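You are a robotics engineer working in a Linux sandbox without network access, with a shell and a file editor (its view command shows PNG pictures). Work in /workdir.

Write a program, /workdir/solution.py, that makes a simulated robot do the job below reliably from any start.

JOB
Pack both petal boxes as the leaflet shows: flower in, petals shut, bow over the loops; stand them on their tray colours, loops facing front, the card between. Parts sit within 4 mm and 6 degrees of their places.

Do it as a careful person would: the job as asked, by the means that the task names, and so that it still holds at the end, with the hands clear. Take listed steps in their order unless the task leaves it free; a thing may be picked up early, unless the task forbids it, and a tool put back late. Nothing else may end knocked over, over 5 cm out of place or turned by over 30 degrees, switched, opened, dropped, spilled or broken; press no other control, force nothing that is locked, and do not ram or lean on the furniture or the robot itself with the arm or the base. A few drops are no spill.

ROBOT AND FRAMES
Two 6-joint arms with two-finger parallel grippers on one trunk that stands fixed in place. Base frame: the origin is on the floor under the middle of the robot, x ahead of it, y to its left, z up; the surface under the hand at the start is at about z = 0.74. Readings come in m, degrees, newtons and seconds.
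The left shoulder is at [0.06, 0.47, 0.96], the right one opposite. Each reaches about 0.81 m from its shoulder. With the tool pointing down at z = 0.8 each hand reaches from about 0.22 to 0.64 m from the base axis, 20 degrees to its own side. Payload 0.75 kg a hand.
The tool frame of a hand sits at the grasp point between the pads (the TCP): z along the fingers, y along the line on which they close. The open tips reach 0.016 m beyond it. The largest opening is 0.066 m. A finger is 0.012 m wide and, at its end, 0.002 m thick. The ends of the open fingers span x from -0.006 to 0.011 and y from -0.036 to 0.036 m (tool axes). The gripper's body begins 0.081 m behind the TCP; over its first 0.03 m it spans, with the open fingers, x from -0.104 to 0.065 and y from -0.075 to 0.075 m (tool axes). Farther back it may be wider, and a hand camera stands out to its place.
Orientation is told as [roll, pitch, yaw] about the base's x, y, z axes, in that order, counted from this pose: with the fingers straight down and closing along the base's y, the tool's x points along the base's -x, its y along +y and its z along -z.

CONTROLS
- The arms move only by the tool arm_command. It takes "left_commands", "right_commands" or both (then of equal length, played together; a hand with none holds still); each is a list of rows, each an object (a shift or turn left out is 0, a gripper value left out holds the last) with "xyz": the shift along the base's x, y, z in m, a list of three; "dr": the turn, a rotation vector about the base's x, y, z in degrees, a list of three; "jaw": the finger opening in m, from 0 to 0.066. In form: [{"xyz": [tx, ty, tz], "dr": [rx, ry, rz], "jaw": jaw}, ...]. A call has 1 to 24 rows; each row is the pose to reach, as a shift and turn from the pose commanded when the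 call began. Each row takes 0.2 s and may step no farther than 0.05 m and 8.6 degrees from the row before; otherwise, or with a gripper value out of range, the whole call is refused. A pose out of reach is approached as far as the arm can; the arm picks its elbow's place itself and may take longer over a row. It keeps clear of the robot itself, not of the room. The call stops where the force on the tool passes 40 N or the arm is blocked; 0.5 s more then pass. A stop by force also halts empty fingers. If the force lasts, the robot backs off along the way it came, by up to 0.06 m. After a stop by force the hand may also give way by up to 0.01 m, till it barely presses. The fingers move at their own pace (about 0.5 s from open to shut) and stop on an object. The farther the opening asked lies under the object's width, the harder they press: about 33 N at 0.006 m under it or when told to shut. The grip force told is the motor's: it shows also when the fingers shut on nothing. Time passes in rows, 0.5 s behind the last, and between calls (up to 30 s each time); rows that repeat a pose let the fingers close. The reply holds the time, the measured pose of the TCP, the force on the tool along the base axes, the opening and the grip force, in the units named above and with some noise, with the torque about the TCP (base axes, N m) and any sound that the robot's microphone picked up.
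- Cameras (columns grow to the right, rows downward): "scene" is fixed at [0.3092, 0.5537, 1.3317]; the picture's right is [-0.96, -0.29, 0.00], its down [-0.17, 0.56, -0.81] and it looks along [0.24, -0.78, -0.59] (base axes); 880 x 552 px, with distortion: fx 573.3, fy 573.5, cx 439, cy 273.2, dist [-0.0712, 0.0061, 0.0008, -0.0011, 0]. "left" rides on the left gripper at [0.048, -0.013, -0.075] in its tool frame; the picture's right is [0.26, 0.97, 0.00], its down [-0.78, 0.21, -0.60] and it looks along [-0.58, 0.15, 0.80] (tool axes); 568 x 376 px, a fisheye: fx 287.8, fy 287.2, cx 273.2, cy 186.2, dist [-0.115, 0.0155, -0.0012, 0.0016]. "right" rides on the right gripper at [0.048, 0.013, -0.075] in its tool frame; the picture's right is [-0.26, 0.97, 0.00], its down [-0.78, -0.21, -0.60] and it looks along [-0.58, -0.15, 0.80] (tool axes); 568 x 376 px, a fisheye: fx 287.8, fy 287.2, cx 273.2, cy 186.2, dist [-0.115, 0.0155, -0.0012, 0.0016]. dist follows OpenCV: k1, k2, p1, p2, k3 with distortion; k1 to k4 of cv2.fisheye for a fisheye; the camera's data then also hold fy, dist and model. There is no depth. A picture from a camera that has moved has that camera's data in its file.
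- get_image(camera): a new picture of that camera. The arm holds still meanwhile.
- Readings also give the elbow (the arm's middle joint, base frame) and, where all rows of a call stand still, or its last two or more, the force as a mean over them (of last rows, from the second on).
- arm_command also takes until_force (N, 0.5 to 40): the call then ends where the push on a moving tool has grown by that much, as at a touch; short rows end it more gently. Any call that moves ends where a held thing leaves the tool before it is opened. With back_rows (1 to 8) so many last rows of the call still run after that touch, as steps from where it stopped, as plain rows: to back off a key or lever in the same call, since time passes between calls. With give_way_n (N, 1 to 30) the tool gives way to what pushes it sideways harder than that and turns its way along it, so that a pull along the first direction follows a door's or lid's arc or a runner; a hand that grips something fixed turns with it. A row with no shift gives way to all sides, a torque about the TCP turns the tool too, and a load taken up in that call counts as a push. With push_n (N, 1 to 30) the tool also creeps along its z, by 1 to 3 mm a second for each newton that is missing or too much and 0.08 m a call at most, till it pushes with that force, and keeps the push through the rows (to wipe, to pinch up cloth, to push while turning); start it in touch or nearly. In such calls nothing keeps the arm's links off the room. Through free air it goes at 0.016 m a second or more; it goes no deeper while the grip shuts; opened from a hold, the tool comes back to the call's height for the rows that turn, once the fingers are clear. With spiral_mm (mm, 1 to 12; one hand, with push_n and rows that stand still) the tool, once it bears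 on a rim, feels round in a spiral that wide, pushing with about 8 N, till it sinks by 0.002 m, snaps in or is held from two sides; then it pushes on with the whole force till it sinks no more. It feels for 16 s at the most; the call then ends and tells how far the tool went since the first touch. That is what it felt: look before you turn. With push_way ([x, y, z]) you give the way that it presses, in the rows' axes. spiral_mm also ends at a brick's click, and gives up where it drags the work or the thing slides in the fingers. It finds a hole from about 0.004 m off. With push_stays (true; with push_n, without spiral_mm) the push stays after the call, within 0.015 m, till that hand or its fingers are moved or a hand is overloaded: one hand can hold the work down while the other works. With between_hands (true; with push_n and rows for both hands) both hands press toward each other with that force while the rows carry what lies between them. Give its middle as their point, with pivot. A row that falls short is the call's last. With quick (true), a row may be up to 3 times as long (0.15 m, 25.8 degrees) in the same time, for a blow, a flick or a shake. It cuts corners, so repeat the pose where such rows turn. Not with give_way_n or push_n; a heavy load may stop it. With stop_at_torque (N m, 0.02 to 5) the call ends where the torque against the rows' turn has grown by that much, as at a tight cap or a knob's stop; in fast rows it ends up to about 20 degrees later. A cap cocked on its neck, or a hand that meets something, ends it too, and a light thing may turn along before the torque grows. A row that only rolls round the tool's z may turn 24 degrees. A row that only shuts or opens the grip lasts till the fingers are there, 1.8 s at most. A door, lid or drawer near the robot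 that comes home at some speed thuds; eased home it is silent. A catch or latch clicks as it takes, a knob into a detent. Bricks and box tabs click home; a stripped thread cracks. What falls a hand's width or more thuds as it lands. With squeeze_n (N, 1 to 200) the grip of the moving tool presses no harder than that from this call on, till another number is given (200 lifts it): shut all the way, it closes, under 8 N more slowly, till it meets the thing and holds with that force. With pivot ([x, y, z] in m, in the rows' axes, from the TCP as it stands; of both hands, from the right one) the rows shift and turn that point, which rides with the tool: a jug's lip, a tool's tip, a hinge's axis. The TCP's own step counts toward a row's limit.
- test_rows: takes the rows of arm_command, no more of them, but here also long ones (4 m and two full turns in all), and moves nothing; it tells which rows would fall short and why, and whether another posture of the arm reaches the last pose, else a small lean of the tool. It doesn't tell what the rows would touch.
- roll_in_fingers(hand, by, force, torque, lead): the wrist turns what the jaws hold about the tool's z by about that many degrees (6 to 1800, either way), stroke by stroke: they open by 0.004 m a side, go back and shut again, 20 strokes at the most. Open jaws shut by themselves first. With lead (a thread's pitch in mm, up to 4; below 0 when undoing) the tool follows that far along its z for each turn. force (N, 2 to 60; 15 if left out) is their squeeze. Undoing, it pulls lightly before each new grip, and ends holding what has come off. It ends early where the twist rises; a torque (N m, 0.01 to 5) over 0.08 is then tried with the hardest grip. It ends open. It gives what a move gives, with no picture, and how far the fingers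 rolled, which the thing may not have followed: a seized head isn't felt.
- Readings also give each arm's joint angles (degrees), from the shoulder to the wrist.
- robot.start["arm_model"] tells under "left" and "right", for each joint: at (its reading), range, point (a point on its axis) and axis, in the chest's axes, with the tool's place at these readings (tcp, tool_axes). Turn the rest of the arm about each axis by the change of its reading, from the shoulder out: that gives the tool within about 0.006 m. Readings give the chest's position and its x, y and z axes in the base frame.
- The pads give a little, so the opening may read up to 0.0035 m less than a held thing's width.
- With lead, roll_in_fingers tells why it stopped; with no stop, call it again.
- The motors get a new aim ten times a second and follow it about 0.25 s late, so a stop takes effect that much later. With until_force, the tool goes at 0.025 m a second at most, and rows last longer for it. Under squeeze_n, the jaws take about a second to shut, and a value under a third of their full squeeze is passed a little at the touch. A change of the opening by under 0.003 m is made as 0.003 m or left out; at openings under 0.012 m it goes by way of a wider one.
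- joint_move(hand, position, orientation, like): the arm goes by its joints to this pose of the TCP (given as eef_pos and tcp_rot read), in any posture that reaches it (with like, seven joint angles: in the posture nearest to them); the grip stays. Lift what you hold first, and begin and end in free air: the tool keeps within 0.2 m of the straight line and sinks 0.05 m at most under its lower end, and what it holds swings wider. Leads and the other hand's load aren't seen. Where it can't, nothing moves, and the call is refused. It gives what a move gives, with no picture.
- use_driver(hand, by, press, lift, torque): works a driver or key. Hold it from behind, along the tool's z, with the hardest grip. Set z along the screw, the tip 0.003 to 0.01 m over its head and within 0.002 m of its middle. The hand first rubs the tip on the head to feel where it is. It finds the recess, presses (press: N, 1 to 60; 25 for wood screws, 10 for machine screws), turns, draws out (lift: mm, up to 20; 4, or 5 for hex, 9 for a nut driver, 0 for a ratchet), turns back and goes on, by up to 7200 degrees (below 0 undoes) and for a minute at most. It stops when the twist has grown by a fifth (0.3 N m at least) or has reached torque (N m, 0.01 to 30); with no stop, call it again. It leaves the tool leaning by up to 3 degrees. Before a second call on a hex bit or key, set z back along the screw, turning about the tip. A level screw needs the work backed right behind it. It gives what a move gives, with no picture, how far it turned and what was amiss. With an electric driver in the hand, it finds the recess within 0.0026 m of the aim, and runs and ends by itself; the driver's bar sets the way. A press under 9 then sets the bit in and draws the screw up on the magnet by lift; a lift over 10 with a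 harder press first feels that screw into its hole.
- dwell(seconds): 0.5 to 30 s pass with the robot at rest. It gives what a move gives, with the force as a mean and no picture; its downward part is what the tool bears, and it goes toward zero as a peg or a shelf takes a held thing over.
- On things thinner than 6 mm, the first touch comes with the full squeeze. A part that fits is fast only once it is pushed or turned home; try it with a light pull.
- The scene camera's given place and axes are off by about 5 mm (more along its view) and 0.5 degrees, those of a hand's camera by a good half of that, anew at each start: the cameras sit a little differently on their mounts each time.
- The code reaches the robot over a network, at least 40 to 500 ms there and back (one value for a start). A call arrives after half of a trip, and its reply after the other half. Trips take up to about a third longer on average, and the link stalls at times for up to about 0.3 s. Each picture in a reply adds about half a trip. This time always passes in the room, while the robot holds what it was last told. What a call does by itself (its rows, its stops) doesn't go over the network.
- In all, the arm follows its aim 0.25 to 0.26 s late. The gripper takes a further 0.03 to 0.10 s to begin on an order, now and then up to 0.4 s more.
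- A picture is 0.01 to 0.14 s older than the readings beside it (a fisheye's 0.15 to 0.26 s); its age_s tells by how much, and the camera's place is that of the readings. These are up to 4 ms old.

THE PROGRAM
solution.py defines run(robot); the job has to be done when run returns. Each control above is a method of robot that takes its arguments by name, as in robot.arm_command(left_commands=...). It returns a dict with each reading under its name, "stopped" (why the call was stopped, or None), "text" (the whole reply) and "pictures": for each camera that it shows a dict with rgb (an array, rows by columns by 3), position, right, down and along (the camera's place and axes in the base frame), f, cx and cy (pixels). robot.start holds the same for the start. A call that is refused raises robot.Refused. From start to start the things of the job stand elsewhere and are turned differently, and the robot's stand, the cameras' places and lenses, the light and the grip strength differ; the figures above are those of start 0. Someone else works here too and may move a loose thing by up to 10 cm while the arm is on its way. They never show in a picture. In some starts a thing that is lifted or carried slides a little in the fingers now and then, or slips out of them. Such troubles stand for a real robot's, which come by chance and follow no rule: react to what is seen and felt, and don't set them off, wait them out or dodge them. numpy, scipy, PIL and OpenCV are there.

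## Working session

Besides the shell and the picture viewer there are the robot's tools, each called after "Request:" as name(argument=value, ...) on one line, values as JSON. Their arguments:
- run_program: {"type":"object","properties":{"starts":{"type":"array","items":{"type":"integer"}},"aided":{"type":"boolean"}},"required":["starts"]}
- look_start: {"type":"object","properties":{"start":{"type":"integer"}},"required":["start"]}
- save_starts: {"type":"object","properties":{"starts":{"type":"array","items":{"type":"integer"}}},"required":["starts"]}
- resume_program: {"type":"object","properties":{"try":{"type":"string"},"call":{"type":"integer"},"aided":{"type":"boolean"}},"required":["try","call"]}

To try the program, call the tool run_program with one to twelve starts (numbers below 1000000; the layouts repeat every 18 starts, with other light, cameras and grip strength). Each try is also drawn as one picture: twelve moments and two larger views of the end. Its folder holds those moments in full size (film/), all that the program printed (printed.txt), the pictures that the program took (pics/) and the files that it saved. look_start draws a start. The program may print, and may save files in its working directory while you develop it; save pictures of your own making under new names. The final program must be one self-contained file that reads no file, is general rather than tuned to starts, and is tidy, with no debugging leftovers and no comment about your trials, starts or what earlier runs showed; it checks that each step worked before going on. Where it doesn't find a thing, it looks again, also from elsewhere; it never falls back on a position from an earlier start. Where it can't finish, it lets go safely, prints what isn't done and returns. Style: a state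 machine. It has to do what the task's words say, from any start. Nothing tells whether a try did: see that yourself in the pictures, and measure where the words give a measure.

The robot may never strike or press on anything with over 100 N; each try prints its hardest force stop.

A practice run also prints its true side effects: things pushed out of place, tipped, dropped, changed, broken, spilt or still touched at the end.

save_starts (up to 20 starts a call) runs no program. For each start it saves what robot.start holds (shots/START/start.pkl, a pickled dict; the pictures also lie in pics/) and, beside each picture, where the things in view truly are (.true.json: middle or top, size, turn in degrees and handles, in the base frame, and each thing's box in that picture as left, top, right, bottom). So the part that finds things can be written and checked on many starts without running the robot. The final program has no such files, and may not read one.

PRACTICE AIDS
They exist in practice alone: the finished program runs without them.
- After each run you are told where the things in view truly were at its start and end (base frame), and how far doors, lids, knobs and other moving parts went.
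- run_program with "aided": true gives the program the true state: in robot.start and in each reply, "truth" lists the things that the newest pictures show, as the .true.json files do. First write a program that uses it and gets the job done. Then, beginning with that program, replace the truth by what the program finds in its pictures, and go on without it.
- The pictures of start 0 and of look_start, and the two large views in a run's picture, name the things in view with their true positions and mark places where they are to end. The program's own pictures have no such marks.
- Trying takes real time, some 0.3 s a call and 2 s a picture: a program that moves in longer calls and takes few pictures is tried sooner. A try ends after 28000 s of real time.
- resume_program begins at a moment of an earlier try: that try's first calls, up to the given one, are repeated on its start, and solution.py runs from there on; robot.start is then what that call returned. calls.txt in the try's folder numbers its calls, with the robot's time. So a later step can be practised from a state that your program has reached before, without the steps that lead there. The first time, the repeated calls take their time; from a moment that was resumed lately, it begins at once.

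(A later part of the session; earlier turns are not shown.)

```bash
cd /workdir; cat src/b_vision.py
```

```text
# ---------------------------------------------------------------- pictures

# Colours as (log red/green, log blue/green), counted from those of the table's wood.
HUES = {"wood": (0, 0), "green": (-0.36, 0.17), "pink": (0.01, 0.39), "green felt": (-0.65, 0), "pink felt": (0.5, 0.57),
        "peony": (0, 0.77), "rose": (-0.12, -0.3), "bow": (-1.0, -0.28), "grey": (-0.18, 0.3)}
FRINGE = {"bow": ("green felt",)}       # what a colour turns into where it blurs with the wood
IN_FRONT = {"box": ("bow", "rose", "peony"), "tray": ("green", "pink", "grey")}      # colours that may hide a kind of thing
HUE_INDEX = {name: i for i, name in enumerate(HUES)}
HAND_CAMERA = {
    "left": (np.array([0.0481, -0.0127, -0.0748]),
             squared([[0.2561, -0.7755, -0.5771], [0.9667, 0.2056, 0.1527], [0, -0.5969, 0.8023]])),
    "right": (np.array([0.0481, 0.0127, -0.0748]),
              squared([[-0.2561, -0.7755, -0.5771], [0.9667, -0.2056, -0.1527], [0, -0.5969, 0.8023]]))}


def sample(image, uv):
    uv = np.clip(uv, -100, 5000).astype(np.float32)
    return cv2.remap(image, uv[..., 0], uv[..., 1], cv2.INTER_LINEAR, borderMode=cv2.BORDER_CONSTANT, borderValue=0)


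def solid(mask, size=3):
    """A mask without its specks and thin fringes."""
    return cv2.morphologyEx(mask.astype(np.uint8), cv2.MORPH_OPEN, np.ones((size, size), np.uint8)) > 0


class Lens:
    def __init__(self, picture):
        self.fisheye = picture["model"] == "fisheye"
        self.f = np.array([picture["f"], picture["fy"]])
        self.centre = np.array([picture["cx"], picture["cy"]])
        self.dist = picture["dist"]
        height, width = picture["rgb"].shape[:2]
        self.grid = self.rays(np.stack(np.meshgrid(np.arange(width), np.arange(height)), -1)).astype(np.float32)

    def _spread(self, t):
        d, t2 = self.dist, t * t
        return 1 + t2 * (d[0] + t2 * (d[1] + t2 * (d[2] + t2 * d[3])))

    def _warp(self, x, y):
        d, r2 = self.dist, x * x + y * y
        k = 1 + r2 * (d[0] + r2 * (d[1] + r2 * d[4]))
        return np.stack([x * k + 2 * d[2] * x * y + d[3] * (r2 + 2 * x * x),
                         y * k + d[2] * (r2 + 2 * y * y) + 2 * d[3] * x * y], -1)

    def project(self, points, pose):
        X = (points - pose[0]) @ pose[1]
        if self.fisheye:
            r = np.hypot(X[..., 0], X[..., 1]) + 1e-12
            t = np.arctan2(r, X[..., 2])
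            return X[..., :2] * (t * self._spread(t) / r)[..., None] * self.f + self.centre
        flat = np.clip(X[..., :2] / np.maximum(X[..., 2:], 1e-3), -1.5, 1.5)
        return self._warp(flat[..., 0], flat[..., 1]) * self.f + self.centre

    def rays(self, uv):
        seen = (np.asarray(uv, float) - self.centre) / self.f
        if self.fisheye:
            t = bent = np.linalg.norm(seen, axis=-1, keepdims=True) + 1e-12
            for _ in range(12):
                t = bent / self._spread(t)
            return np.concatenate([seen / bent * np.sin(t), np.cos(t)], -1)
        flat = seen
        for _ in range(8):
            flat = flat + seen - self._warp(flat[..., 0], flat[..., 1])
        rays = np.concatenate([flat, np.ones_like(flat[..., :1])], -1)
        return rays / np.linalg.norm(rays, axis=-1, keepdims=True)


def on_level(pose, rays, z=TABLE):
    """Where the rays of a camera meet a level plane."""
    d = rays @ pose[1].T
    return pose[0] + d * ((z - pose[0][2]) / np.minimum(d[..., 2], -1e-3))[..., None]


class View:
    """A picture whose pixels are sorted by colour."""

    def __init__(self, camera, picture, lens, arm=None, wood=None):
        self.camera, self.lens = camera, lens
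        self.q, self.width = (arm.q, arm.width) if arm else (None, None)
        self.told = np.array(picture["position"]), squared(np.transpose([picture[k] for k in ("right", "down", "along")]))
        self.rgb = cv2.GaussianBlur(picture["rgb"].astype(np.float32), (0, 0), 0.7)
        log = np.log(self.rgb + 4)
        colour = np.stack([log[..., 0] - log[..., 1], log[..., 2] - log[..., 1], log[..., 1]], -1)
        X, few = on_level(self.told, lens.grid[::4, ::4]), colour[::4, ::4]
        table = ((X[..., 0] > 0.22) & (X[..., 0] < 0.68) & (np.abs(X[..., 1]) < 0.6) & (few[..., 2] > 4)
                 & (few[..., 0] > 0.08) & (few[..., 1] < -0.24) & (few[..., 1] > -0.55))
        self.wood = np.median(few[table], 0) if table.sum() > 300 or wood is None else wood
        self.hue, self.light = colour[..., :2] - self.wood[:2], colour[..., 2] - self.wood[2]
        self.kind = ((self.hue[:, :, None] - np.float32(list(HUES.values()))) ** 2).sum(-1).argmin(-1)
        pale = np.isin(self.kind, [HUE_INDEX[name] for name in ("grey", "pink", "green")])
        self.dark = solid((self.light < -0.62) & pale | (self.light < -1.2) & (self.kind != HUE_INDEX["bow"]) | (self.light < -2))

    def grooves(self):
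        return cv2.morphologyEx(self.light.astype(np.float32), cv2.MORPH_BLACKHAT, np.ones((13, 13), np.uint8)) > 0.55

    def mask(self, *names):
        if names == ("slot",):
            return self.grooves()
        return np.isin(self.kind, [HUE_INDEX[name] for name in names]) & ~self.dark

    def refine(self, points, normals):
        """Move edge points to where the colour is halfway between its two sides."""
        colours = sample(self.rgb, points[:, None] + normals[:, None] * np.linspace(-2.5, 2.5, 11)[:, None])
        change = colours[:, :1] - colours[:, -1:]
        share = np.clip(((colours - colours[:, -1:]) * change).sum(-1) / ((change * change).sum(-1) + 1e-6), 0, 1)
        return points + normals * ((share[:, 1:] + share[:, :-1]).sum(1) / 4 - 2.5)[:, None]

    def normals(self, points, tangents, pose):
        uv = self.lens.project(points, pose)
        along = self.lens.project(points + 0.01 * tangents, pose) - uv
        return uv, along[:, ::-1] * [1, -1] / (np.linalg.norm(along, axis=1, keepdims=True) + 1e-12)

    def draw(self, quads, pose, zoom=1):
        image = np.zeros(np.multiply(self.dark.shape, zoom), np.uint8)
        for quad in np.round((self.lens.project(quads, pose) * zoom + (zoom - 1) / 2) * 8).astype(np.int32):
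            cv2.fillConvexPoly(image, quad, 255, 8, 3)
        return image

    def match(self, shape, pose, mask, reach, hidden, lowest):
        """Pair the outline of a shape, above the lowest height, with edges of the mask up to reach pixels away.

        Gives the indices of the shape's points, the edge points, the normals, the number of points in sight
        and the number of points on the outline.
        """
        quads, points, tangents = shape
        uv, n = self.normals(points, tangents, pose)
        filled = sample(self.draw(quads, pose, 2), (uv[:, None] + n[:, None] * np.array([-2.2, -0.9, 0.9, 2.2])[:, None]) * 2 + 0.5) > 128
        outward, inward = (filled == [1, 1, 0, 0]).all(1), (filled == [0, 0, 1, 1]).all(1)
        n[inward] *= -1
        index = np.nonzero((outward | inward) & (points[:, 2] > lowest))[0]
        if not len(index):
            return index, uv[:0], n[:0], 0, 0
        uv, n, k = uv[index], n[index], np.arange(-reach - 3, reach + 4.0)
        line = uv[:, None] + n[:, None] * k[:, None]
        inside = sample(mask.astype(np.float32), line)
        clear = sample((~hidden).astype(np.float32), line)
        span = len(k) - 6
        clear = np.min([clear[:, i:i + span] for i in range(7)], 0) > 0.7
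        step = clear * sum(inside[:, i:i + span] - inside[:, i + 4:i + 4 + span] for i in range(3)) / 3
        best = (step - 0.3 * np.abs(k[3:-3]) / reach).argmax(1)
        good = step[np.arange(len(best)), best] > 0.6
        edge = self.refine(uv + n * k[3:-3][best][:, None], n)
        return index[good], edge[good], n[good], int((good | clear[:, reach]).sum()), len(index)


# ---------------------------------------------------------------- shapes: (quads, edge points, their tangents)

def strip(a, b, across=0):
    """The surface between two polylines."""
    a, b = np.asarray(a, float), np.asarray(b, float)
    points = [(a[:-1] + a[1:]) / 2, (b[:-1] + b[1:]) / 2] + [a + (b - a) * (i + 0.5) / across for i in range(across)]
    tangents = [a[1:] - a[:-1], b[1:] - b[:-1]] + [b - a] * across
    return np.stack([a[:-1], a[1:], b[1:], b[:-1]], 1), np.vstack(points), np.vstack(tangents)


def joined(shapes):
    return tuple(np.concatenate(part) for part in zip(*shapes))


def placed(shape, p, R):
    return shape[0] @ R.T + p, shape[1] @ R.T + p, shape[2] @ R.T


def outline(corners, per_side):
    corners = np.asarray(corners, float)
    t = np.linspace(0, len(corners), len(corners) * per_side + 1)
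    return np.stack([np.interp(t, np.arange(len(corners) + 1), np.append(c, c[0])) for c in corners.T], 1)


def rectangle(half_x, half_y, z, per_side=6):
    return outline([[half_x, half_y, z], [-half_x, half_y, z], [-half_x, -half_y, z], [half_x, -half_y, z]], per_side)


def panel(corners, per_side=10):
    ring = outline(corners, per_side)
    return np.array([corners], float), (ring[1:] + ring[:-1]) / 2, ring[1:] - ring[:-1]


def block(half_x, half_y, low, high, per_side=10):
    a, b = rectangle(half_x, half_y, low, per_side), rectangle(half_x, half_y, high, per_side)
    uprights = strip(a[::per_side], b[::per_side], per_side // 2)
    return np.vstack([uprights[0], b[None, :-1:per_side]]), *joined([uprights, strip(a, b)])[1:]


CIRCLE = np.array([[np.cos(t), np.sin(t), 0] for t in np.linspace(0, 2 * np.pi, 25)])


def round_shape(*profile):
    """A solid of revolution from (radius, height) in mm."""
    rings = [(CIRCLE * radius + UP * z) / 1000 for radius, z in profile]
    return joined([strip(a, b) for a, b in zip(rings, rings[1:])])


def petal_edge(height, knots, inward, half_width):
    """The edge of a shut petal from its profile in mm; x runs inward from the crease and z up."""
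    t = np.linspace(0, 1, 17)
    return np.c_[CubicSpline(knots, inward)(t), PchipInterpolator(knots, half_width)(t), t * height] / 1000


CREASE, FLAT = np.array([0.028, 0, 0.0007]), 72.0      # FLAT: the petals' angle in an unfolded box
SIDE_EDGE = petal_edge(51.8, [0, 0.15, 0.3, 0.45, 0.6, 0.75, 0.88, 0.96, 1], [0, 0, 0.3, 1, 2.6, 5.5, 9.9, 14, 16.7],
                       [26.6, 26.1, 25.7, 24.8, 23.3, 20.1, 15.4, 9.7, 5.5])
LOOP_EDGE = petal_edge(62.9, [0, 0.15, 0.3, 0.45, 0.6, 0.75, 0.88, 1], [0, -0.8, -0.5, 0.8, 4, 10, 18.4, 28.9],
                       [26.5, 26.5, 26.1, 24.7, 21.5, 16, 9.6, 4])
CARDBOARD = 0.55        # half a petal's thickness, as an angle about its crease
RING = np.array([0.0265, 0, 0.0701])
SIDE_PETAL = strip(SIDE_EDGE, SIDE_EDGE * [1, -1, 1], 5)
LOOP_PETAL = joined([strip(LOOP_EDGE, LOOP_EDGE * [1, -1, 1], 5),
                     strip(RING + CIRCLE[:, ::-1] * 0.0139, RING + CIRCLE[:, ::-1] * 0.0073)])
BOX_FLOOR = (rectangle(0.028, 0.028, 0.0007, 1)[None, :4], np.zeros((0, 3)), np.zeros((0, 3)))


def petal_frame(k, angle):
    """Origin and axes of a petal in its box; petals 0 and 2, on the box's x, carry the loops."""
    return Rz(90 * k) @ CREASE, Rz(90 * k) @ Ry(angle) @ np.diag([-1.0, 1, 1])


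def box_shape(angles):
    return joined([placed(SIDE_PETAL if k % 2 else LOOP_PETAL, *petal_frame(k, angles[k])) for k in range(4)] + [BOX_FLOOR])


def bow_shape():
    """The bow's collar runs along its y."""
    parts = [block(0.00825, 0.0205, 0, 0.012, 6)]
    out = (1 - CIRCLE[::2, :1]) / 2
    rise = UP * (0.0065 + 0.0058 * CIRCLE[::2, 1:2] * (0.55 + 0.75 * out))
    near, far = (np.array(a) + out * (np.array(b) - a) + rise
                 for a, b in (([0.009, 0.002, 0], [0.0265, 0.009, 0]), ([0.0055, 0.008, 0], [0.0195, 0.0205, 0])))
    parts += [strip(near * [i, j, 1], far * [i, j, 1], 3) for i in (-1, 1) for j in (-1, 1)]
    knots = [strip(CIRCLE[::3] * 0.0038 + [x, 0, 0.006], np.tile([x, 0, 0.006], (9, 1))) for x in (-0.008, 0.008)]
    return joined(parts + knots)


def hollow(x, half, floor, rim, eye):
    """As much of the floor of a hollow in the tray as shows from the eye."""
    eye, half = eye - [x, 0, 0], np.array(half)
    seen = eye[:2] + (np.array([-half, half]) - eye[:2]) * (eye[2] - floor) / (eye[2] - rim)
    (x0, y0), (x1, y1) = np.clip(seen, -half, half)
    return panel([[x + a, b, floor] for a, b in ((x0, y0), (x1, y0), (x1, y1), (x0, y1))])


POCKET_AT = {"green": -0.09, "pink": 0.09}      # along the tray's x
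POCKET_HALF, POCKET_FLOOR, POCKET_RIM, TRAY_TOP = 0.0297, 0.006, 0.0165, 0.018
TRAY, HOLDER = block(0.1325, 0.041, 0, TRAY_TOP), block(0.05, 0.03, 0, 0.02)
SLOT = panel([[0.036 * i, 0.0015 * j, POCKET_RIM] for i, j in ((1, 1), (-1, 1), (-1, -1), (1, -1))])
CARD_HALF, CARD_HEIGHT = (0.035, 0.0012), 0.05
BOW = bow_shape()
FLOWERS = {"rose": round_shape((10, 1), (16, 7), (18.6, 15), (17, 23), (10, 29), (0, 30)),
           "peony": round_shape((12, 1), (17.6, 7), (16, 13), (9, 19), (0, 20))}


def frame(values):
    """Place and axes of a thing; its values begin with x, y, z, yaw and its lean about the base's x and y."""
    return values[:3], turn([values[4], values[5], 0]) @ Rz(values[3])


def kind_of(name):
    return "flower" if name in FLOWERS else name.split()[-1]


def sees_slot(tray, eye):
    p, R = frame(tray)
    return np.linalg.norm(eye - p) < 0.26 and abs((eye - p) @ R[:, 1]) < 0.4 * (eye - p)[2]


def looks_of(name, values, eye):
    """The coloured parts of a thing, as {colour: shape}.

    A box's further values are its petals' angles; the card's is the depth to which it is sunk in a slot.
    """
    kind, (p, R) = kind_of(name), frame(values)
    if kind == "tray":
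        parts = {colour + " felt": hollow(x, [POCKET_HALF] * 2, POCKET_FLOOR, POCKET_RIM, R.T @ (eye - p))
                 for colour, x in POCKET_AT.items()}
        parts["slot"] = SLOT
    elif kind == "box":
        parts = {name.split()[0]: box_shape(values[6:])}
    elif kind == "card":
        parts = {"grey": block(*CARD_HALF, values[6], CARD_HEIGHT)}
    else:
        parts = {"bow": BOW} if kind == "bow" else {name: FLOWERS[name]}
    return {colour: placed(shape, p, R) for colour, shape in parts.items()}


# ---------------------------------------------------------------- the fingers, seen by their own camera

def finger_edges(width):
    """Points on the outlines of both fingers, their tangents, and a point inside the finger for each."""
    lines = (([8.79, 0, 15.9], [-1.34, 0, 15.88], np.linspace(0.25, 0.75, 5)),
             ([-1.34, 0, 15.88], [-22.31, 5.33, -48], np.linspace(0.06, 0.6, 16)),
             ([9.07, 1.86, 14.13], [20.41, 23.05, -39.5], np.linspace(0.06, 0.7, 16)))
    side = np.array([0, width / 2, 0])
    points = np.vstack([a + np.subtract(b, a) * t[:, None] for a, b, t in lines]) / 1000 + side
    tangents = np.vstack([np.tile(np.subtract(b, a), (len(t), 1)) for a, b, t in lines]) / 1000
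    inner = np.tile(side + [0.004, 0.005, -0.008], (len(points), 1))
    return [np.vstack([part, part * [1, -1, 1]]) for part in (points, tangents, inner)]


def mounted(hand, mount):
    return HAND_CAMERA[hand][0] + mount[:3], turn(mount[3:]) @ HAND_CAMERA[hand][1]
< truncated lines 301-379 >
...red)
    if box is None:
        return None
    (p, R), angles = frame(box), np.arange(-1.5, 20, 0.1)
    for k in (1, 3):
        rims = np.array([petal_rim(SIDE_EDGE, np.linspace(0.023, 0.041, 19), k, angle, near) for angle in angles])
        uv = view.lens.project(p + rims @ R.T, pose)
        free = sample(covered, uv) == 0
        rise = np.clip(brightening(view.light.astype(np.float32), uv, across(uv, np.gradient(uv, axis=0))), -0.5, 0.5)
        rise = (rise * free).sum(1) / np.maximum(free.sum(1), 8)
        around = [slice(max(0, i - 10), i + 11) for i in range(len(rise))]
        peaks = [i for i in range(len(rise)) if rise[i] == rise[around[i]].max() > max(0.07, 0.4 * rise.max())]
        if not peaks:
            return None
        first = around[peaks[0]]
        box[6 + k] = np.average(angles[first], weights=np.maximum(rise[first] - 0.6 * rise[peaks[0]], 0)) + CARDBOARD
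    return box


# ---------------------------------------------------------------- finding things in a picture

def on_work_area(p):
    return 0.19 < p[0] < 0.72 and abs(p[1]) < 0.56


def blobs(view, pose, colour, z):
    """Patches of a colour, largest first, as (place at the height z, area in pixels)."""
    _, _, stats, middles = cv2.connectedComponentsWithStats(solid(view.mask(colour), 2).astype(np.uint8))
    found = [(on_level(pose, view.lens.rays(middle), z), area) for middle, area in zip(middles[1:], stats[1:, 4]) if area > 12]
    return sorted((blob for blob in found if on_work_area(blob[0])), key=lambda blob: -blob[1])[:8]


def overlay(view, pose, quads, worth):
    """How well a silhouette fits the picture at its best shift (0 to 1), and that shift in pixels."""
    image = view.draw(quads, pose)
    x, y, width, height = cv2.boundingRect(image)
    if width * height == 0:
        return 0, np.zeros(2)
    rim, reach = 2 + max(width, height) // 25, 3 + max(width, height) // 3
    inside = np.pad(image[y:y + height, x:x + width] > 0, rim).astype(np.float32)
    around = cv2.dilate(inside, np.ones((2 * rim + 1,) * 2, np.uint8)) - inside
    margin = rim + reach
    window = np.pad(worth, margin)[y:y + height + 2 * margin, x:x + width + 2 * margin]
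    _, best, _, at = cv2.minMaxLoc(cv2.matchTemplate(window, inside / inside.sum() - around / around.sum(), cv2.TM_CCORR))
    return best / 2, np.array(at) - reach


def search_tray(view, pose, values):
    ends = [[p for p, area in blobs(view, pose, colour + " felt", TABLE + 0.01)
             if 0.2 < area / max(1, np.count_nonzero(view.draw(rectangle(0.03, 0.03, 0, 1)[None, :4] + p, pose))) < 1.3]
            for colour in POCKET_AT]
    return [np.r_[(a + b)[:2] / 2, values[2], heading(b - a), values[4:]]
            for a in ends[0] for b in ends[1] if abs(np.linalg.norm(b - a) - 0.18) < 0.025]


def search(view, pose, name, values):
    """Values at which a thing that lies like this, but elsewhere, would fit the picture; the best first."""
    kind = kind_of(name)
    if kind == "tray":
        return search_tray(view, pose, values)
    (colour, shape), = looks_of(name, np.r_[0, 0, values[2], 0, values[4:]], pose[0]).items()
    level = shape[0][..., 2].mean()
    covered = view.dark | view.mask(*IN_FRONT.get(kind, ("green", "pink")))
    worth = np.where(view.mask(colour), 1, np.where(covered, 0, -1)).astype(np.float32)
    found = []
    for p, area in blobs(view, pose, colour, level):
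        p = p * [1, 1, 0]
        size = [np.count_nonzero(view.draw(placed(shape, p, Rz(a))[0], pose)) for a in (0, 60, 120)]
        if not 0.12 * min(size) < area < 1.6 * max(size):
            continue
        for yaws in [[values[3]]] if kind == "flower" else [range(0, 90, 6), range(90, 180, 6)]:
            at = p
            for _ in range(2):
                score, shift, yaw = max(((*overlay(view, pose, placed(shape, at, Rz(a))[0], worth), a) for a in yaws),
                                        key=lambda trial: trial[0])
                at = on_level(pose, view.lens.rays(view.lens.project(at + UP * level, pose) + shift), level) * [1, 1, 0]
                yaws = [yaw] if kind == "flower" else range(yaw - 8, yaw + 9, 2)
            if score > 0.42 and on_work_area(at):
                found.append((score, np.r_[at[:2], values[2], values[3] + wrap(yaw - values[3], 180), values[4:]]))
    return [values for _, values in sorted(found, key=lambda item: -item[0])]


# ---------------------------------------------------------------- what is known of the arms and the things

Fit = namedtuple("Fit", "x P fitting in_sight surprise")


class World:
    """A Kalman filter over the cameras' and joints' errors and the things' places, fed with outlines."""

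    WOBBLE = [0.0005] * 3 + [0.12] * 3     # what a hand's pose differs by from picture to picture
    BEND = [0.2, 0.25, 0.25, 0.4, 0.4, 0.4]      # what its joints' errors differ by from posture to posture

    def __init__(self):
        self.at, self.x, self.P, self.view = {}, np.zeros(0), np.zeros((0, 0)), None
        self.put("scene", np.zeros(6), [0.005] * 3 + [0.5] * 3)
        for hand in SIDE:
            self.put(hand, np.zeros(6), [0.8, 0.7, 0.7, 1.8, 1.8, 1.8])
            self.put(hand + " mount", np.zeros(6), [0.003] * 3 + [0.3] * 3)
            self.new_posture(hand)

    def __getitem__(self, name):
        return self.x[self.at[name]].copy()

    def put(self, name, value, spread):
        if name not in self.at:
            self.at[name] = np.arange(len(value)) + len(self.x)
            self.x, self.P = np.pad(self.x, (0, len(value))), np.pad(self.P, (0, len(value)))
        i = self.at[name]
        self.x[i] = value
        self.P[i], self.P[:, i] = 0, 0
        self.P[i, i] = np.square(spread)

    def loosen(self, name, spread):
        i = self.at[name][:len(spread)]
        self.P[i, i] += np.square(spread)

    def spread(self, name):
        return np.sqrt(np.diag(self.P)[self.at[name]])

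    def new_posture(self, hand):
        self.put(hand + " bend", np.zeros(6), self.BEND)

    def offset(self, hand, x=None):
        x = self.x if x is None else x
        return x[self.at[hand]] + x[self.at[hand + " bend"]]

    def camera(self, view, x=None):
        if view is not self.view:
            self.put("wobble", np.zeros(6), self.WOBBLE)
            self.view = view
        x = self.x if x is None else x
        if view.camera == "scene":
            error = x[self.at["scene"]]
            return view.told[0] + error[:3], turn(error[3:]) @ view.told[1]
        p, R = forward(view.camera, view.q + self.offset(view.camera, x))
        wobble = x[self.at["wobble"]]
        p, R = p + wobble[:3], turn(wobble[3:]) @ R
        at, axes = mounted(view.camera, x[self.at[view.camera + " mount"]])
        return p + R @ at, R @ axes

    def fit(self, view, name, start, reaches):
        """Fit a thing to a view, beginning at the values start.

        Gives the state and covariance that follow, the share of the outline that fits, the share of it that
        is in sight, and the surprise (a chi-square) at the change.
        """
        self.camera(view)
        hand = view.camera
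        lens = np.concatenate([self.at[key] for key in ([hand] if hand == "scene" else
                                                        ["wobble", hand, hand + " bend", hand + " mount"])])
        own = self.at[name]
        index = np.concatenate([lens, own])
        scale = np.sqrt(np.diag(self.P))[index]
        prior = np.linalg.inv(self.P[np.ix_(index, index)] / np.outer(scale, scale) + 1e-9 * np.eye(len(index)))
        kind = kind_of(name)
        hidden = (view.dark & ~view.grooves() if kind == "tray" else view.dark) | solid(view.mask(*IN_FRONT.get(kind, ())), 4)
        lowest = TABLE + TRAY_TOP + 0.002 if kind == "box" and 0.003 < start[2] - TABLE < 0.014 else 0
        x = self.x.copy()
        x[own] = start
        for reach in reaches:
            pose = self.camera(view, x)
            shapes = looks_of(name, x[own], pose[0])
            pairs = {colour: view.match(shape, pose, view.mask(colour, *FRINGE.get(colour, ())), reach, hidden, lowest)
                     for colour, shape in shapes.items() if colour != "slot" or sees_slot(x[own], pose[0])}
            edges, normals = (np.vstack([pair[k] for pair in pairs.values()]) for k in (1, 2))

            def misses(shapes, pose):
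                points = np.vstack([shapes[colour][1][pair[0]] for colour, pair in pairs.items()])
                return ((view.lens.project(points, pose) - edges) * normals).sum(1)
            r, J = misses(shapes, pose), np.zeros((len(edges), len(index)))
            for column, i in enumerate(index):
                nudged = x.copy()
                nudged[i] += 1e-3 * scale[column]
                J[:, column] = ((misses(shapes, self.camera(view, nudged)) if column < len(lens) else
                                 misses(looks_of(name, nudged[own], pose[0]), pose)) - r) / 1e-3
            now, step, soft = (x - self.x)[index] / scale, np.zeros(len(index)), max(0.6, reach / 6)
            for _ in range(5):
                w = 1 / (9 * (soft ** 2 + (r + J @ step) ** 2))
                information = (J.T * w) @ J + prior
                step = -np.linalg.solve(information, (J.T * w) @ r + prior @ now)
            x[index] += step * scale
        change = (x - self.x)[index] / scale
        gain = (self.P[:, index] / scale) @ prior
        P = self.P - gain @ (np.linalg.inv(prior) - np.linalg.inv(information)) @ gain.T
        pixel = np.linalg.norm(pose[0] - x[own][:3] - UP * 0.03) / view.lens.f[0]
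        close = np.abs(r) < (max(2.5, 0.0015 / pixel) if kind in ("flower", "bow") else max(1.5, 0.0007 / pixel))
        return Fit(self.x + gain @ change, (P + P.T) / 2, close.sum() / max(sum(pair[3] for pair in pairs.values()), 12),
                   max(pair[3] / max(pair[4], 1) for pair in pairs.values()), float(change @ prior @ change))


BOWS = ("first bow", "second bow")
THINGS = ("green box", "pink box", "tray", *BOWS, "rose", "peony", "card")


def lying(name):
    """The values of a thing as it is laid out, and how far they may differ where only a search has placed it."""
    more = {"box": [FLAT] * 4, "card": [0.012]}.get(kind_of(name), [])
    return (np.r_[0, 0, TABLE + 0.008 * (name == "card"), 0, 0, 0, more],
            np.r_[0.03, 0.03, 0.0003, 0.1 if name in FLOWERS else 10, 0.2, 0.2, [1.5 if value > 1 else 0.0003 for value in more]])


class Eyes:
    """Takes pictures and keeps the world's picture of the things and the arms up to date."""

    def __init__(self, robot, arms):
        self.robot, self.arms, self.world = robot, arms, World()
        self.lenses, self.wood = {}, {}
        self.sightings = dict.fromkeys(THINGS, 0)       # 0: the thing's place is not known
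        self.loose = set(THINGS)                        # the things that lie on the table by themselves
        for name in THINGS:
            self.world.put(name, *lying(name))

    def view(self, camera, picture=None):
        picture = picture or self.robot.get_image(camera=camera)["pictures"][camera]
        if camera not in self.lenses:
            self.lenses[camera] = Lens(picture)
        view = View(camera, picture, self.lenses[camera], self.arms.arm.get(camera), self.wood.get(camera))
        self.wood[camera] = view.wood
        return view

    def find_mount(self, view):
        mount, support = find_mount(view)
        if support >= 35:
            self.world.put(view.camera + " mount", mount, [0.0005] * 3 + [0.15] * 3)
        return support >= 35

    def new_posture(self, hand):
        self.world.new_posture(hand)
        self.arms[hand].offset = self.world.offset(hand)

    def accept(self, name, fit):
        self.world.x, self.world.P = fit.x, fit.P
        self.sightings[name] += 1
        for hand in SIDE:
            self.arms[hand].offset = self.world.offset(hand)
        return True

    def follow(self, view, name, fitting=0.6):
        """Refine the place of a thing that is about where it is thought to be; gives whether it shows there."""
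        world = self.world
        world.loosen(name, [0.0004, 0.0004, 0.0001, 3 if kind_of(name) == "bow" else 0.2] + [0, 0] + [0.5] * 4 * (kind_of(name) == "box"))
        fit = world.fit(view, name, world[name], self.reaches(view, name))
        return fit.fitting > fitting and fit.in_sight > 0.25 and fit.surprise < 60 and self.accept(name, fit)

    def reaches(self, view, name):
        """How many pixels away to seek a thing's edges, round by round."""
        first = np.clip(0.011 * view.lens.f[0] / np.linalg.norm(view.told[0] - self.world[name][:3]), 10, 26)
        return [int(reach) for reach in np.geomspace(first, 3, 4 + int(first > 14))] + [3]

    def attempt(self, view, name, values, spread, reaches):
        """Fit a thing that is taken to be about here, whatever was known of it."""
        world = self.world
        world.camera(view)
        before = world.x.copy(), world.P.copy()
        world.put(name, values, spread)
        fit = world.fit(view, name, values, reaches)
        world.x, world.P = before
        return fit

    def candidates(self, view, name, values):
        """Where a search puts a thing; it does not stray far, and one bow is not taken for the other."""
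        world, known, pose = self.world, self.sightings[name], self.world.camera(view)
        twins = [world[other] for other in BOWS if name in BOWS and other != name and self.sightings[other]]

        def apart(a, b):
            a, b = a[:3] - pose[0], b[:3] - pose[0]
            return np.linalg.norm(a - b * a[2] / b[2])
        for start in search(view, pose, name, values)[:4]:
            away = apart(start, world[name]) if known else 0.04
            if (away < 0.15 and all(apart(start, twin) > min(away, 0.04) for twin in twins)
                    and (name in self.loose or abs(start[3] - values[3]) < 35)):
                yield start

    def sight(self, view, name):
        """Look for a thing, also away from its known place; gives whether it shows."""
        world, loose = self.world, name in self.loose
        if self.sightings[name] and self.follow(view, name, 0.75 if loose else 0.6):
            return True
        values, spread = lying(name)
        values[3] = world[name][3]
        if not loose:
            values, spread = world[name], np.r_[spread[:2], world.spread(name)[2], spread[3], world.spread(name)[4:]]
        fits = []
        for start in list(self.candidates(view, name, values)):
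            fit = world.fit(view, name, start, (5, 4, 3, 3)) if self.sightings[name] else None
            if fit is None or fit.surprise > 40:
                fit = self.attempt(view, name, start, spread, (5, 4, 3, 3) if loose else self.reaches(view, name))
            fits.append(fit)
        fits = [fit for fit in fits if fit.fitting > 0.6 and fit.in_sight > 0.45]
        return bool(fits) and self.accept(name, max(fits, key=lambda fit: fit.fitting))
```

```bash
cd /workdir; sed -n 300,382p src/b_vision.py; cat src/c_moves.py
```

```text
    return HAND_CAMERA[hand][0] + mount[:3], turn(mount[3:]) @ HAND_CAMERA[hand][1]


def find_mount(view):
    """How the camera sits on its hand, from the outline of the open fingers."""
    spread = np.array([0.003] * 3 + [0.25] * 3)
    points, tangents, inner = finger_edges(view.width)
    z = np.zeros(6)
    for reach in (25, 20, 12, 8, 5, 3, 3):
        pose = mounted(view.camera, z * spread)
        uv, n = view.normals(points, tangents, pose)
        n *= np.sign(((uv - view.lens.project(inner, pose)) * n).sum(1))[:, None]
        k = np.arange(-reach - 2, reach + 3.0)
        red = sample(view.rgb[..., 0], uv[:, None] + n[:, None] * k[:, None])
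        rise = (red[:, 4:] + red[:, 3:-1] - red[:, 1:-3] - red[:, :-4]) / 2 * (red[:, :-4] < 95)
        good = rise.max(1) > 30
        edge = view.refine(uv + n * k[2:-2][rise.argmax(1)][:, None], n)

        def misses(z):
            return ((view.lens.project(points, mounted(view.camera, z * spread)) - edge) * n).sum(1)[good]
        r = misses(z)
        J = np.transpose([(misses(z + 1e-3 * e) - r) / 1e-3 for e in np.eye(6)])
        w = 1 / (max(reach / 3, 0.7) ** 2 + r * r)
        z = z - np.linalg.solve((J.T * w) @ J + np.eye(6), (J.T * w) @ r + z)
    return z * spread, int((np.abs(r) < 0.7).sum())


# ---------------------------------------------------------------- the gaps between petals, seen from close by

def petal_rim(profile, heights, k, angle, beside):
    """Points, in the box's frame, on that edge of petal k which meets the petal beside it."""
    origin, axes = petal_frame(k, angle)
    return origin + (CubicSpline(profile[:, 2], profile)(heights) * [1, 1 if (beside - k) % 4 == 1 else -1, 1]) @ axes.T


def across(uv, outward):
    """The normals of curves in a picture."""
    along = np.gradient(uv, axis=-2)
    n = along[..., ::-1] * [1, -1] / np.linalg.norm(along, axis=-1, keepdims=True)
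    return n * np.sign((n * outward).sum(-1, keepdims=True))


def brightening(image, uv, normals):
    return sample(image, uv + 1.3 * normals) - sample(image, uv - 1.3 * normals)


def fit_loop_petal(view, pose, colour, box, near, covered):
    """The box's values at which the edges of its near loop petal fit the picture, or None."""
    rims = np.array([petal_rim(LOOP_EDGE, np.linspace(0.018, 0.048, 31), near, 0, k) for k in (1, 3)])
    spread, z = np.r_[0.0015, 0.0015, 0.002, 1.5, np.zeros(6)], np.zeros(10)
    light, bright, petal = view.light.astype(np.float32), view.rgb.sum(-1), view.mask(colour).astype(np.float32)

    def seen(z):
        p, R = frame(box + z * spread)
        return view.lens.project(p + rims @ R.T, pose)
    for reach in (20, 12, 6, 3, 3):
        uv, k = seen(z), np.arange(-reach, reach + 0.1, 0.5)
        n, uv = across(uv, uv - uv[::-1]).reshape(-1, 1, 2), uv.reshape(-1, 1, 2)
        line = uv + n * k[:, None]
        fall = -brightening(bright, line, n) * ((brightening(light, line, n) < -0.3) & (sample(petal, line - 4 * n) > 0.5)
                                                & (sample(covered, line) == 0))
        good, n = fall.max(1) > 50, n[:, 0]
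        edge = view.refine(uv[:, 0] + n * k[fall.argmax(1)][:, None], n)

        def misses(z):
            return ((seen(z).reshape(-1, 2) - edge) * n).sum(1)[good]
        for _ in range(3):
            r = misses(z)
            J = np.transpose([(misses(z + 1e-3 * e) - r) / 1e-3 for e in np.eye(10)])
            w = 0.25 / (max(reach / 5, 0.5) ** 2 + r * r)
            z = z - np.linalg.solve((J.T * w) @ J + np.eye(10), (J.T * w) @ r + z)
    good[good] = np.abs(r) < 1
    return box + z * spread if good.reshape(2, -1).sum(1).min() >= 10 else None


def gauge(view, pose, colour, box):
    """A box's values with its side petals' angles, from the dark gaps beside the near loop petal; or None."""
    near = 0 if (pose[0] - box[:3]) @ frame(box)[1][:, 0] > 0 else 2
    covered = cv2.dilate(solid(view.mask("bow"), 4).astype(np.float32), np.ones((7, 7), np.uint8))
    box = fit_loop_petal(view, pose, colour, box, near, covered)
    if box is None:
        return None
    (p, R), angles = frame(box), np.arange(-1.5, 20, 0.1)


# ---------------------------------------------------------------- where a hand can be

def at_tip(tip, R):
    """The tool pose that has the fingers' ends at this point."""
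    return np.asarray(tip, float) - R @ TIP, R


def tip_of(pose):
    return pose[0] + pose[1] @ TIP


def drawn_back(pose, by):
    return pose[0] - pose[1][:, 2] * by, pose[1]


def raised(pose, by):
    return pose[0] + UP * by, pose[1]


def no_lower(pose, height):
    return raised(pose, max(0.0, height - tip_of(pose)[2]))


def carried(pose, start, end):
    """Where a pose goes that rides on a frame which moves from start to end."""
    spin = end[1] @ start[1].T
    return end[0] + spin @ (pose[0] - start[0]), spin @ pose[1]


HAND_CORNERS = np.array([[x, y * side, z] for x, y, z in ((0.03, 0.075, -0.065), (-0.03, 0.075, -0.065), (0.03, 0.075, -0.11),
                                                          (-0.03, 0.075, -0.11), (0.068, 0.03, -0.07), (0.068, 0.03, -0.11),
                                                          (-0.112, 0.021, -0.1)) for side in (-1, 1)])
STAND_FRONT, STAND_TOP = 0.179, 0.864       # the robot's own stand, with a margin


def strain(hand, pose):
    """How awkward a pose is for an arm; infinite where the arm cannot take it."""
    found = postures(hand, *pose)
    wrist, corners = pose[0] - HAND * pose[1][:, 2], pose[0] + HAND_CORNERS @ pose[1].T
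    if (not found or not within_limits(found[0]) or abs(found[0][5]) > 162 or found[0][4] < 15 or wrist[0] < 0.19
            or np.any((corners[:, 0] < STAND_FRONT) & (corners[:, 2] < STAND_TOP))):
        return np.inf
    stretch = np.linalg.norm(wrist - shoulder(hand))
    return (max(0, stretch - 0.52) / 0.04) ** 2 + (max(0, 0.25 - wrist[0]) / 0.05) ** 2 + (found[0][5] / 160) ** 4


def gap(pose, jaw, points):
    """About how far the hand stays from the points."""
    x, y, z = ((points - pose[0]) @ pose[1]).T
    y, back = np.abs(y) - jaw / 2, TIP[2] - z
    fingers = np.max([-0.0013 - 0.33 * back - x, x - 0.0088 - 0.21 * back, -y, y - 0.002 - 0.39 * back, -back], 0)
    body = np.max([np.abs(x) - 0.027, y - 0.045, 0.071 - back], 0)
    cameras = np.max([x - 0.068, -0.113 - x, y + jaw / 2 - 0.03, np.where(x > 0, 0.085, 0.11) - back], 0)
    return min(fingers.min(), body.min(), cameras.min())


def crowding(pose, jaw, points):
    room = gap(pose, jaw, points)
    return np.inf if room < 0.002 else (max(0, 0.012 - room) / 0.004) ** 2


def from_line(points, a, b):
    """The level distances of points from the line between a and b."""
    way = (b - a)[:2]
    t = np.clip((points[:, :2] - a[:2]) @ way / (way @ way + 1e-9), 0, 1)
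    return np.linalg.norm(points[:, :2] - a[:2] - t[:, None] * way, axis=1)


# ---------------------------------------------------------------- how things are gripped

Grip = namedtuple("Grip", "jaw squeeze widths release radius hang")
GRIPS = {"box": Grip(0.02, 10, (0.0001, 0.004), 0.02, 0.1, 0.035),
         "flower": Grip(0.056, 6, (0.028, 0.041), 0.047, 0.02, 0),
         "bow": Grip(0.06, 8, (0.02, 0.056), 0.058, 0.03, 0),
         "card": Grip(0.024, 10, (0.0001, 0.005), 0.016, 0.036, 0.002),
         "tray": Grip(0.042, 10, (0.046, 0.067), 0.042, 0.14, 0)}
Transfer = namedtuple("Transfer", "cost hand pick goal")


def leaning(point, low, axes, leans):
    """Grips about a point, leaning round the line on which the fingers close, with the tips down to low."""
    for R in (axes, axes @ Rz(180)):
        for lean in leans:
            tool = R @ Ry(lean)
            depth = (point[2] - low - 0.005 * abs(np.sin(np.radians(lean)))) / -tool[2, 2]
            yield (lean / 22) ** 2, at_tip(point + tool[:, 2] * depth, tool)


def grips(name, values):
    """The poses in which a thing can be taken, each with a cost."""
    kind, (p, R) = kind_of(name), frame(values)
    if kind == "box":
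        for k in (1, 3):
            origin, axes = petal_frame(k, values[6 + k])
            tip = p + R @ (origin + axes @ [0.0095, 0, 0.044])
            for roll in (90, -90):
                for lean in (0, 12, -12):
                    yield (lean / 10) ** 2, at_tip(tip, R @ pointing(90 * k + 180, 15, roll) @ Ry(lean))
    elif kind == "flower":
        waist, low = (0.015, 0.007) if name == "rose" else (0.008, 0.003)
        for toward in range(0, 180, 30):
            yield from leaning(p + UP * waist, p[2] + low, pointing(toward, 0), (0, 15, -15, 30, -30))
    elif kind == "bow":
        for across, extra in ((0, 0), (90, 8)):
            for cost, pose in leaning(p + UP * 0.006, p[2] + 0.003, R @ Rz(across) @ DOWN, (0, 12, -12, 24, -24, 36, -36)):
                yield cost + extra, pose
    elif kind == "card":
        for tilt in (0, 4, -4, 8, -8):
            for cost, pose in leaning(p + UP * 0.044, p[2] + 0.034, R @ turn([tilt, 0, 0]) @ DOWN, (0, 10, -10, 20, -20, 30, -30)):
                yield cost + (tilt / 4) ** 2, pose
    else:
        for x in POCKET_AT.values():
            for diagonal in (45, -45):
                yield from leaning(p + R @ [x, 0, 0.013], p[2] + 0.008, R @ pointing(diagonal, 0), range(-40, 41, 10))


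# The leaflet leans away at the back of the table.
LEAFLET = np.array([[0.63 + 0.55 * z, y, TABLE + z] for z in np.arange(0.02, 0.27, 0.03) for y in np.arange(-0.24, 0.3, 0.03)])


class Hands:
    """Moves the hands round what stands on the table, and takes things from place to place."""

    def __init__(self, robot):
        self.arms = Arms(robot)
        self.eyes = Eyes(robot, self.arms)
        self.world = self.eyes.world
        self.holder = None          # the frame of the card's holder
        self.holding = None         # the hand, the thing in it, and the thing's frame in the tool's
        self.taken_from = None      # that thing's frame when it was taken
        self.packed = set()         # things that have become part of a box

    def points(self, name, values=None):
        """Points on a thing."""
        values = self.world[name] if values is None else values
        if name == "tray":
            return placed(TRAY, *frame(values))[1]
        return np.vstack([shape[1] for shape in looks_of(name, values, UP).values()])

    def obstacles(self, *but):
        known = [self.points(name) for name in THINGS if self.eyes.sightings[name] and name not in (*but, *self.packed)]
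        return np.vstack(known + [LEAFLET] + ([placed(HOLDER, *self.holder)[1]] if self.holder else []))

    def together(self, paths, step=0.02, **options):
        """Move hands through their waypoints."""
        stop = self.arms.play({hand: self.arms.plan(hand, path, step) for hand, path in paths.items()}, **options)
        if stop:
            raise Trouble(f"a move was stopped: {stop}")

    def go(self, hand, *waypoints, **options):
        self.together({hand: waypoints}, **options)

    def hover(self, hand, pose):
        """Stop exactly at a pose in free air."""
        self.go(hand, pose, pose)
        self.arms.settle({hand: pose})

    def rest_pose(self, hand):
        return at_tip([0.27, -0.45 * SIDE[hand], TABLE + 0.2], pointing(0, 0))

    def park(self, hand):
        if np.linalg.norm(self.arms[hand].pose[0] - self.rest_pose(hand)[0]) > 0.03:
            self.travel(hand, self.rest_pose(hand), alone=False)

    def travel(self, hand, goal, jaw=OPEN, alone=True):
        """Take an empty hand to a pose, over whatever stands between."""
        if alone:
            self.park(OTHER[hand])
        start, points = self.arms[hand].pose, self.obstacles()
        far = np.linalg.norm(start[0] - goal[0]) > 0.06 or np.linalg.norm(turn_of(goal[1] @ start[1].T)) > 25
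        if not far:
            return self.go(hand, (*goal, jaw))
        self.eyes.new_posture(hand)
        near = (from_line(points, start[0], goal[0]) < 0.11) & (points[:, 2] < TABLE + 0.11) & (points[:, 0] < 0.63)
        height = max(points[near, 2], default=TABLE) + 0.04
        start = self.arms[hand].pose
        out = drawn_back(start, min(0.05, max(0, height - tip_of(start)[2])))
        ends = [postures(hand, *no_lower(pose, height)) for pose in (out, goal)]
        if not all(ends):
            raise Trouble(f"the {hand} arm cannot rise over the things")
        a, b = ends[0][0], ends[1][0]
        fine = [no_lower(forward(hand, a + (b - a) * t), height) for t in np.linspace(0, 1, 41)]
        effort = np.cumsum([max(np.linalg.norm(p[0] - q[0]) / 0.038, np.linalg.norm(turn_of(p[1] @ q[1].T)) / 6.8)
                            for p, q in zip(fine, fine[1:])])
        shares = np.interp(np.linspace(0, effort[-1], int(effort[-1]) + 2), np.r_[0, effort], np.linspace(0, 1, 41))
        across = [(*no_lower(forward(hand, a + (b - a) * t), height), jaw) for t in shares]
        self.go(hand, out, across[0][:2], *across, across[-1], (*goal, jaw), step=0.042)

    def look(self, hand, *names):
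        """Take a picture with a hand's camera; gives those of the things that show."""
        view = self.eyes.view(hand)
        return [name for name in names if self.eyes.sight(view, name)]

    def route(self, hand, name, start, end):
        """Waypoints that carry a thing level and low from one tool pose to above another, or None."""
        grip, points = GRIPS[kind_of(name)], self.obstacles(name)
        away = from_line(points, tip_of(start), tip_of(end))
        if kind_of(name) == "box":
            away = away - 0.05
        under = max(points[(away < grip.radius + 0.012) & (points[:, 0] < 0.63), 2], default=TABLE)
        beside = max(points[(away < 0.12) & (points[:, 0] < 0.63), 2], default=TABLE)
        above = {"box": 0.04, "card": 0.036}.get(kind_of(name), 0.007) + grip.hang
        height = max(under + above + 0.014, beside - 0.045, tip_of(start)[2] + 0.02 + grip.hang, tip_of(end)[2] + 0.025 + grip.hang)
        start, end = no_lower(start, height), no_lower(end, height)
        spin = heading((end[1] @ start[1].T)[:, 0])
        rest = turn_of(end[1] @ (Rz(spin) @ start[1]).T)
        for way in (spin, spin - 360 * np.sign(spin)):
            count = int(max(np.linalg.norm(end[0] - start[0]) / 0.026, abs(way) / 6.5)) + 1
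            poses = [at_tip(tip_of(start) + (tip_of(end) - tip_of(start)) * t, turn(rest * t) @ Rz(way * t) @ start[1])
                     for t in np.linspace(0, 1, count + 1)]
            if all(strain(hand, pose) < np.inf for pose in poses) and self.arms[hand].joint_path(poses, postures(hand, *start)[0]):
                return poses
        return None

    def plan(self, name, goals, *hosts):
        """The easiest way to take a thing to one of the goals (cost, frame), or None; hosts are to receive it."""
        values, points = self.world[name], self.obstacles(name, *hosts)
        kind, now = kind_of(name), frame(values)
        jaw, goals = GRIPS[kind].jaw, sorted(goals, key=lambda goal: goal[0])
        picks = []
        for cost, pose in grips(name, values):
            costs = {hand: cost + strain(hand, pose) + 0.2 * strain(hand, drawn_back(pose, 0.08)) for hand in SIDE}
            if min(costs.values()) < np.inf:
                near = crowding(pose, jaw, points)
                picks += [(cost + near, hand, pose) for hand, cost in costs.items()]
        best = Transfer(1e3, None, None, None)
        for cost, hand, pose in sorted(picks, key=lambda pick: pick[0]):
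            for extra, goal in goals:
                if cost + extra >= best.cost:
                    break
                place = carried(pose, now, goal)
                total = cost + extra + strain(hand, place) + np.linalg.norm(turn_of(goal[1] @ now[1].T)) / 200
                if total < best.cost:
                    total += crowding(place, GRIPS[kind].release, points)
                if total < best.cost and (kind == "tray" or self.route(hand, name, pose, place)):
                    best = Transfer(total, hand, pose, goal)
        return best if best.hand else None

    def reach_for(self, name, goals, *hosts):
        """Bring a hand before a thing and look at it there, until it is where the grip was planned for."""
        for _ in range(4):
            transfer = self.plan(name, goals, *hosts)
            if transfer is None:
                raise Trouble(f"no grip takes the {name} where it is to go")
            before = frame(self.world[name])
            self.travel(transfer.hand, drawn_back(transfer.pick, 0.09 if kind_of(name) in ("box", "tray") else 0.07))
            if not self.look(transfer.hand, name):
                self.eyes.sightings[name] = 0
                raise Trouble(f"the {name} is not where it was")
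            now = frame(self.world[name])
            if np.linalg.norm(now[0] - before[0]) < 0.012 and np.linalg.norm(turn_of(now[1] @ before[1].T)) < 7:
                return transfer._replace(pick=carried(transfer.pick, before, now))
        raise Trouble(f"the {name} does not stay in place")

    def close_on(self, name, transfer):
        hand, grip = transfer.hand, GRIPS[kind_of(name)]
        before = (*drawn_back(transfer.pick, 0.028), grip.jaw)
        self.go(hand, before, before, before, squeeze_n=grip.squeeze)
        self.go(hand, transfer.pick, step=0.008)
        width = self.arms.jaw(hand, OPEN if name == "tray" else 0, squeeze_n=grip.squeeze)
        if not grip.widths[0] < width < grip.widths[1]:
            self.arms.jaw(hand, grip.jaw)
            raise Trouble(f"the grip on the {name} is {width * 1000:.0f} mm wide")
        self.hold(hand, name)

    def hold(self, hand, name):
        """Note how a thing sits between the fingers."""
        self.taken_from = frame(self.world[name])
        self.holding = hand, name, carried(self.taken_from, self.arms[hand].pose, (np.zeros(3), np.eye(3)))

    def still_held(self):
        hand, name, _ = self.holding
        return self.arms[hand].width > GRIPS[kind_of(name)].widths[0]

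    def feel_held(self):
        if not self.still_held():
            raise Trouble(f"the {self.holding[1]} has slipped out of the fingers")

    def held_frame(self):
        hand, _, inside = self.holding
        return carried(inside, (np.zeros(3), np.eye(3)), self.arms[hand].pose)

    def pose_for(self, goal):
        """The tool pose that puts the held thing into this frame."""
        return carried((np.zeros(3), np.eye(3)), self.holding[2], goal)

    def expect(self, name, where, spread, more=None):
        """Believe a thing to be in this frame, give or take the spread of its six values and of its petals."""
        values, (p, R) = self.world[name], where
        yaw = heading(R[:, 0])
        lean = turn_of(R @ Rz(-yaw))
        more = values[6:] if more is None else more
        self.world.put(name, np.r_[p, yaw, lean[:2], more], np.r_[spread[:6], [spread[6] if kind_of(name) == "box" else 0.0005] * len(more)])

    def check_held(self, *others):
        """Note how the thing sits in the fingers, and look at others; gives those of them that show."""
        hand, name, _ = self.holding
        self.feel_held()
        kind, view = kind_of(name), self.eyes.view(hand)
        seen = [other for other in others if self.eyes.sight(view, other)]
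        self.expect(name, self.held_frame(), [0.003] * 3 + [0.1 if kind == "flower" else 3] * 3 + [2], [0.0] if kind == "card" else None)
        fit = self.world.fit(view, name, self.world[name], (24, 16, 10, 6, 4, 3))
        if fit.fitting < 0.5 or fit.in_sight < 0.2:
            raise Trouble(f"the {name} does not show in the fingers")
        camera, (at, axes) = self.world.camera(view, fit.x), mounted(hand, self.world[hand + " mount"])
        self.holding = hand, name, carried(frame(fit.x[self.world.at[name]]), camera, (at, axes))
        return seen

    def carry(self, goal):
        """Lift the held thing and bring it over its goal."""
        hand, name, _ = self.holding
        route = self.route(hand, name, self.arms[hand].pose, self.pose_for(goal))
        if route is None:
            raise Trouble(f"the {name} cannot be carried to its goal")
        self.eyes.loose.discard(name)
        self.go(hand, route[0], step=0.012)
        self.feel_held()
        self.eyes.new_posture(hand)
        self.go(hand, *route, step=0.035)
        self.feel_held()

    def let_go(self, spread):
        """Open the fingers, draw the hand back and expect the thing where it was let go."""
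        hand, name, _ = self.holding
        kind, where = kind_of(name), self.held_frame()
        self.arms.jaw(hand, GRIPS[kind].release)
        self.holding = None
        pose = self.arms[hand].pose
        self.go(hand, drawn_back(pose, 0.03), step=0.01)
        self.go(hand, (*drawn_back(pose, 0.09 if kind in ("box", "tray") else 0.07), OPEN), squeeze_n=200)
        self.expect(name, where, spread)
```

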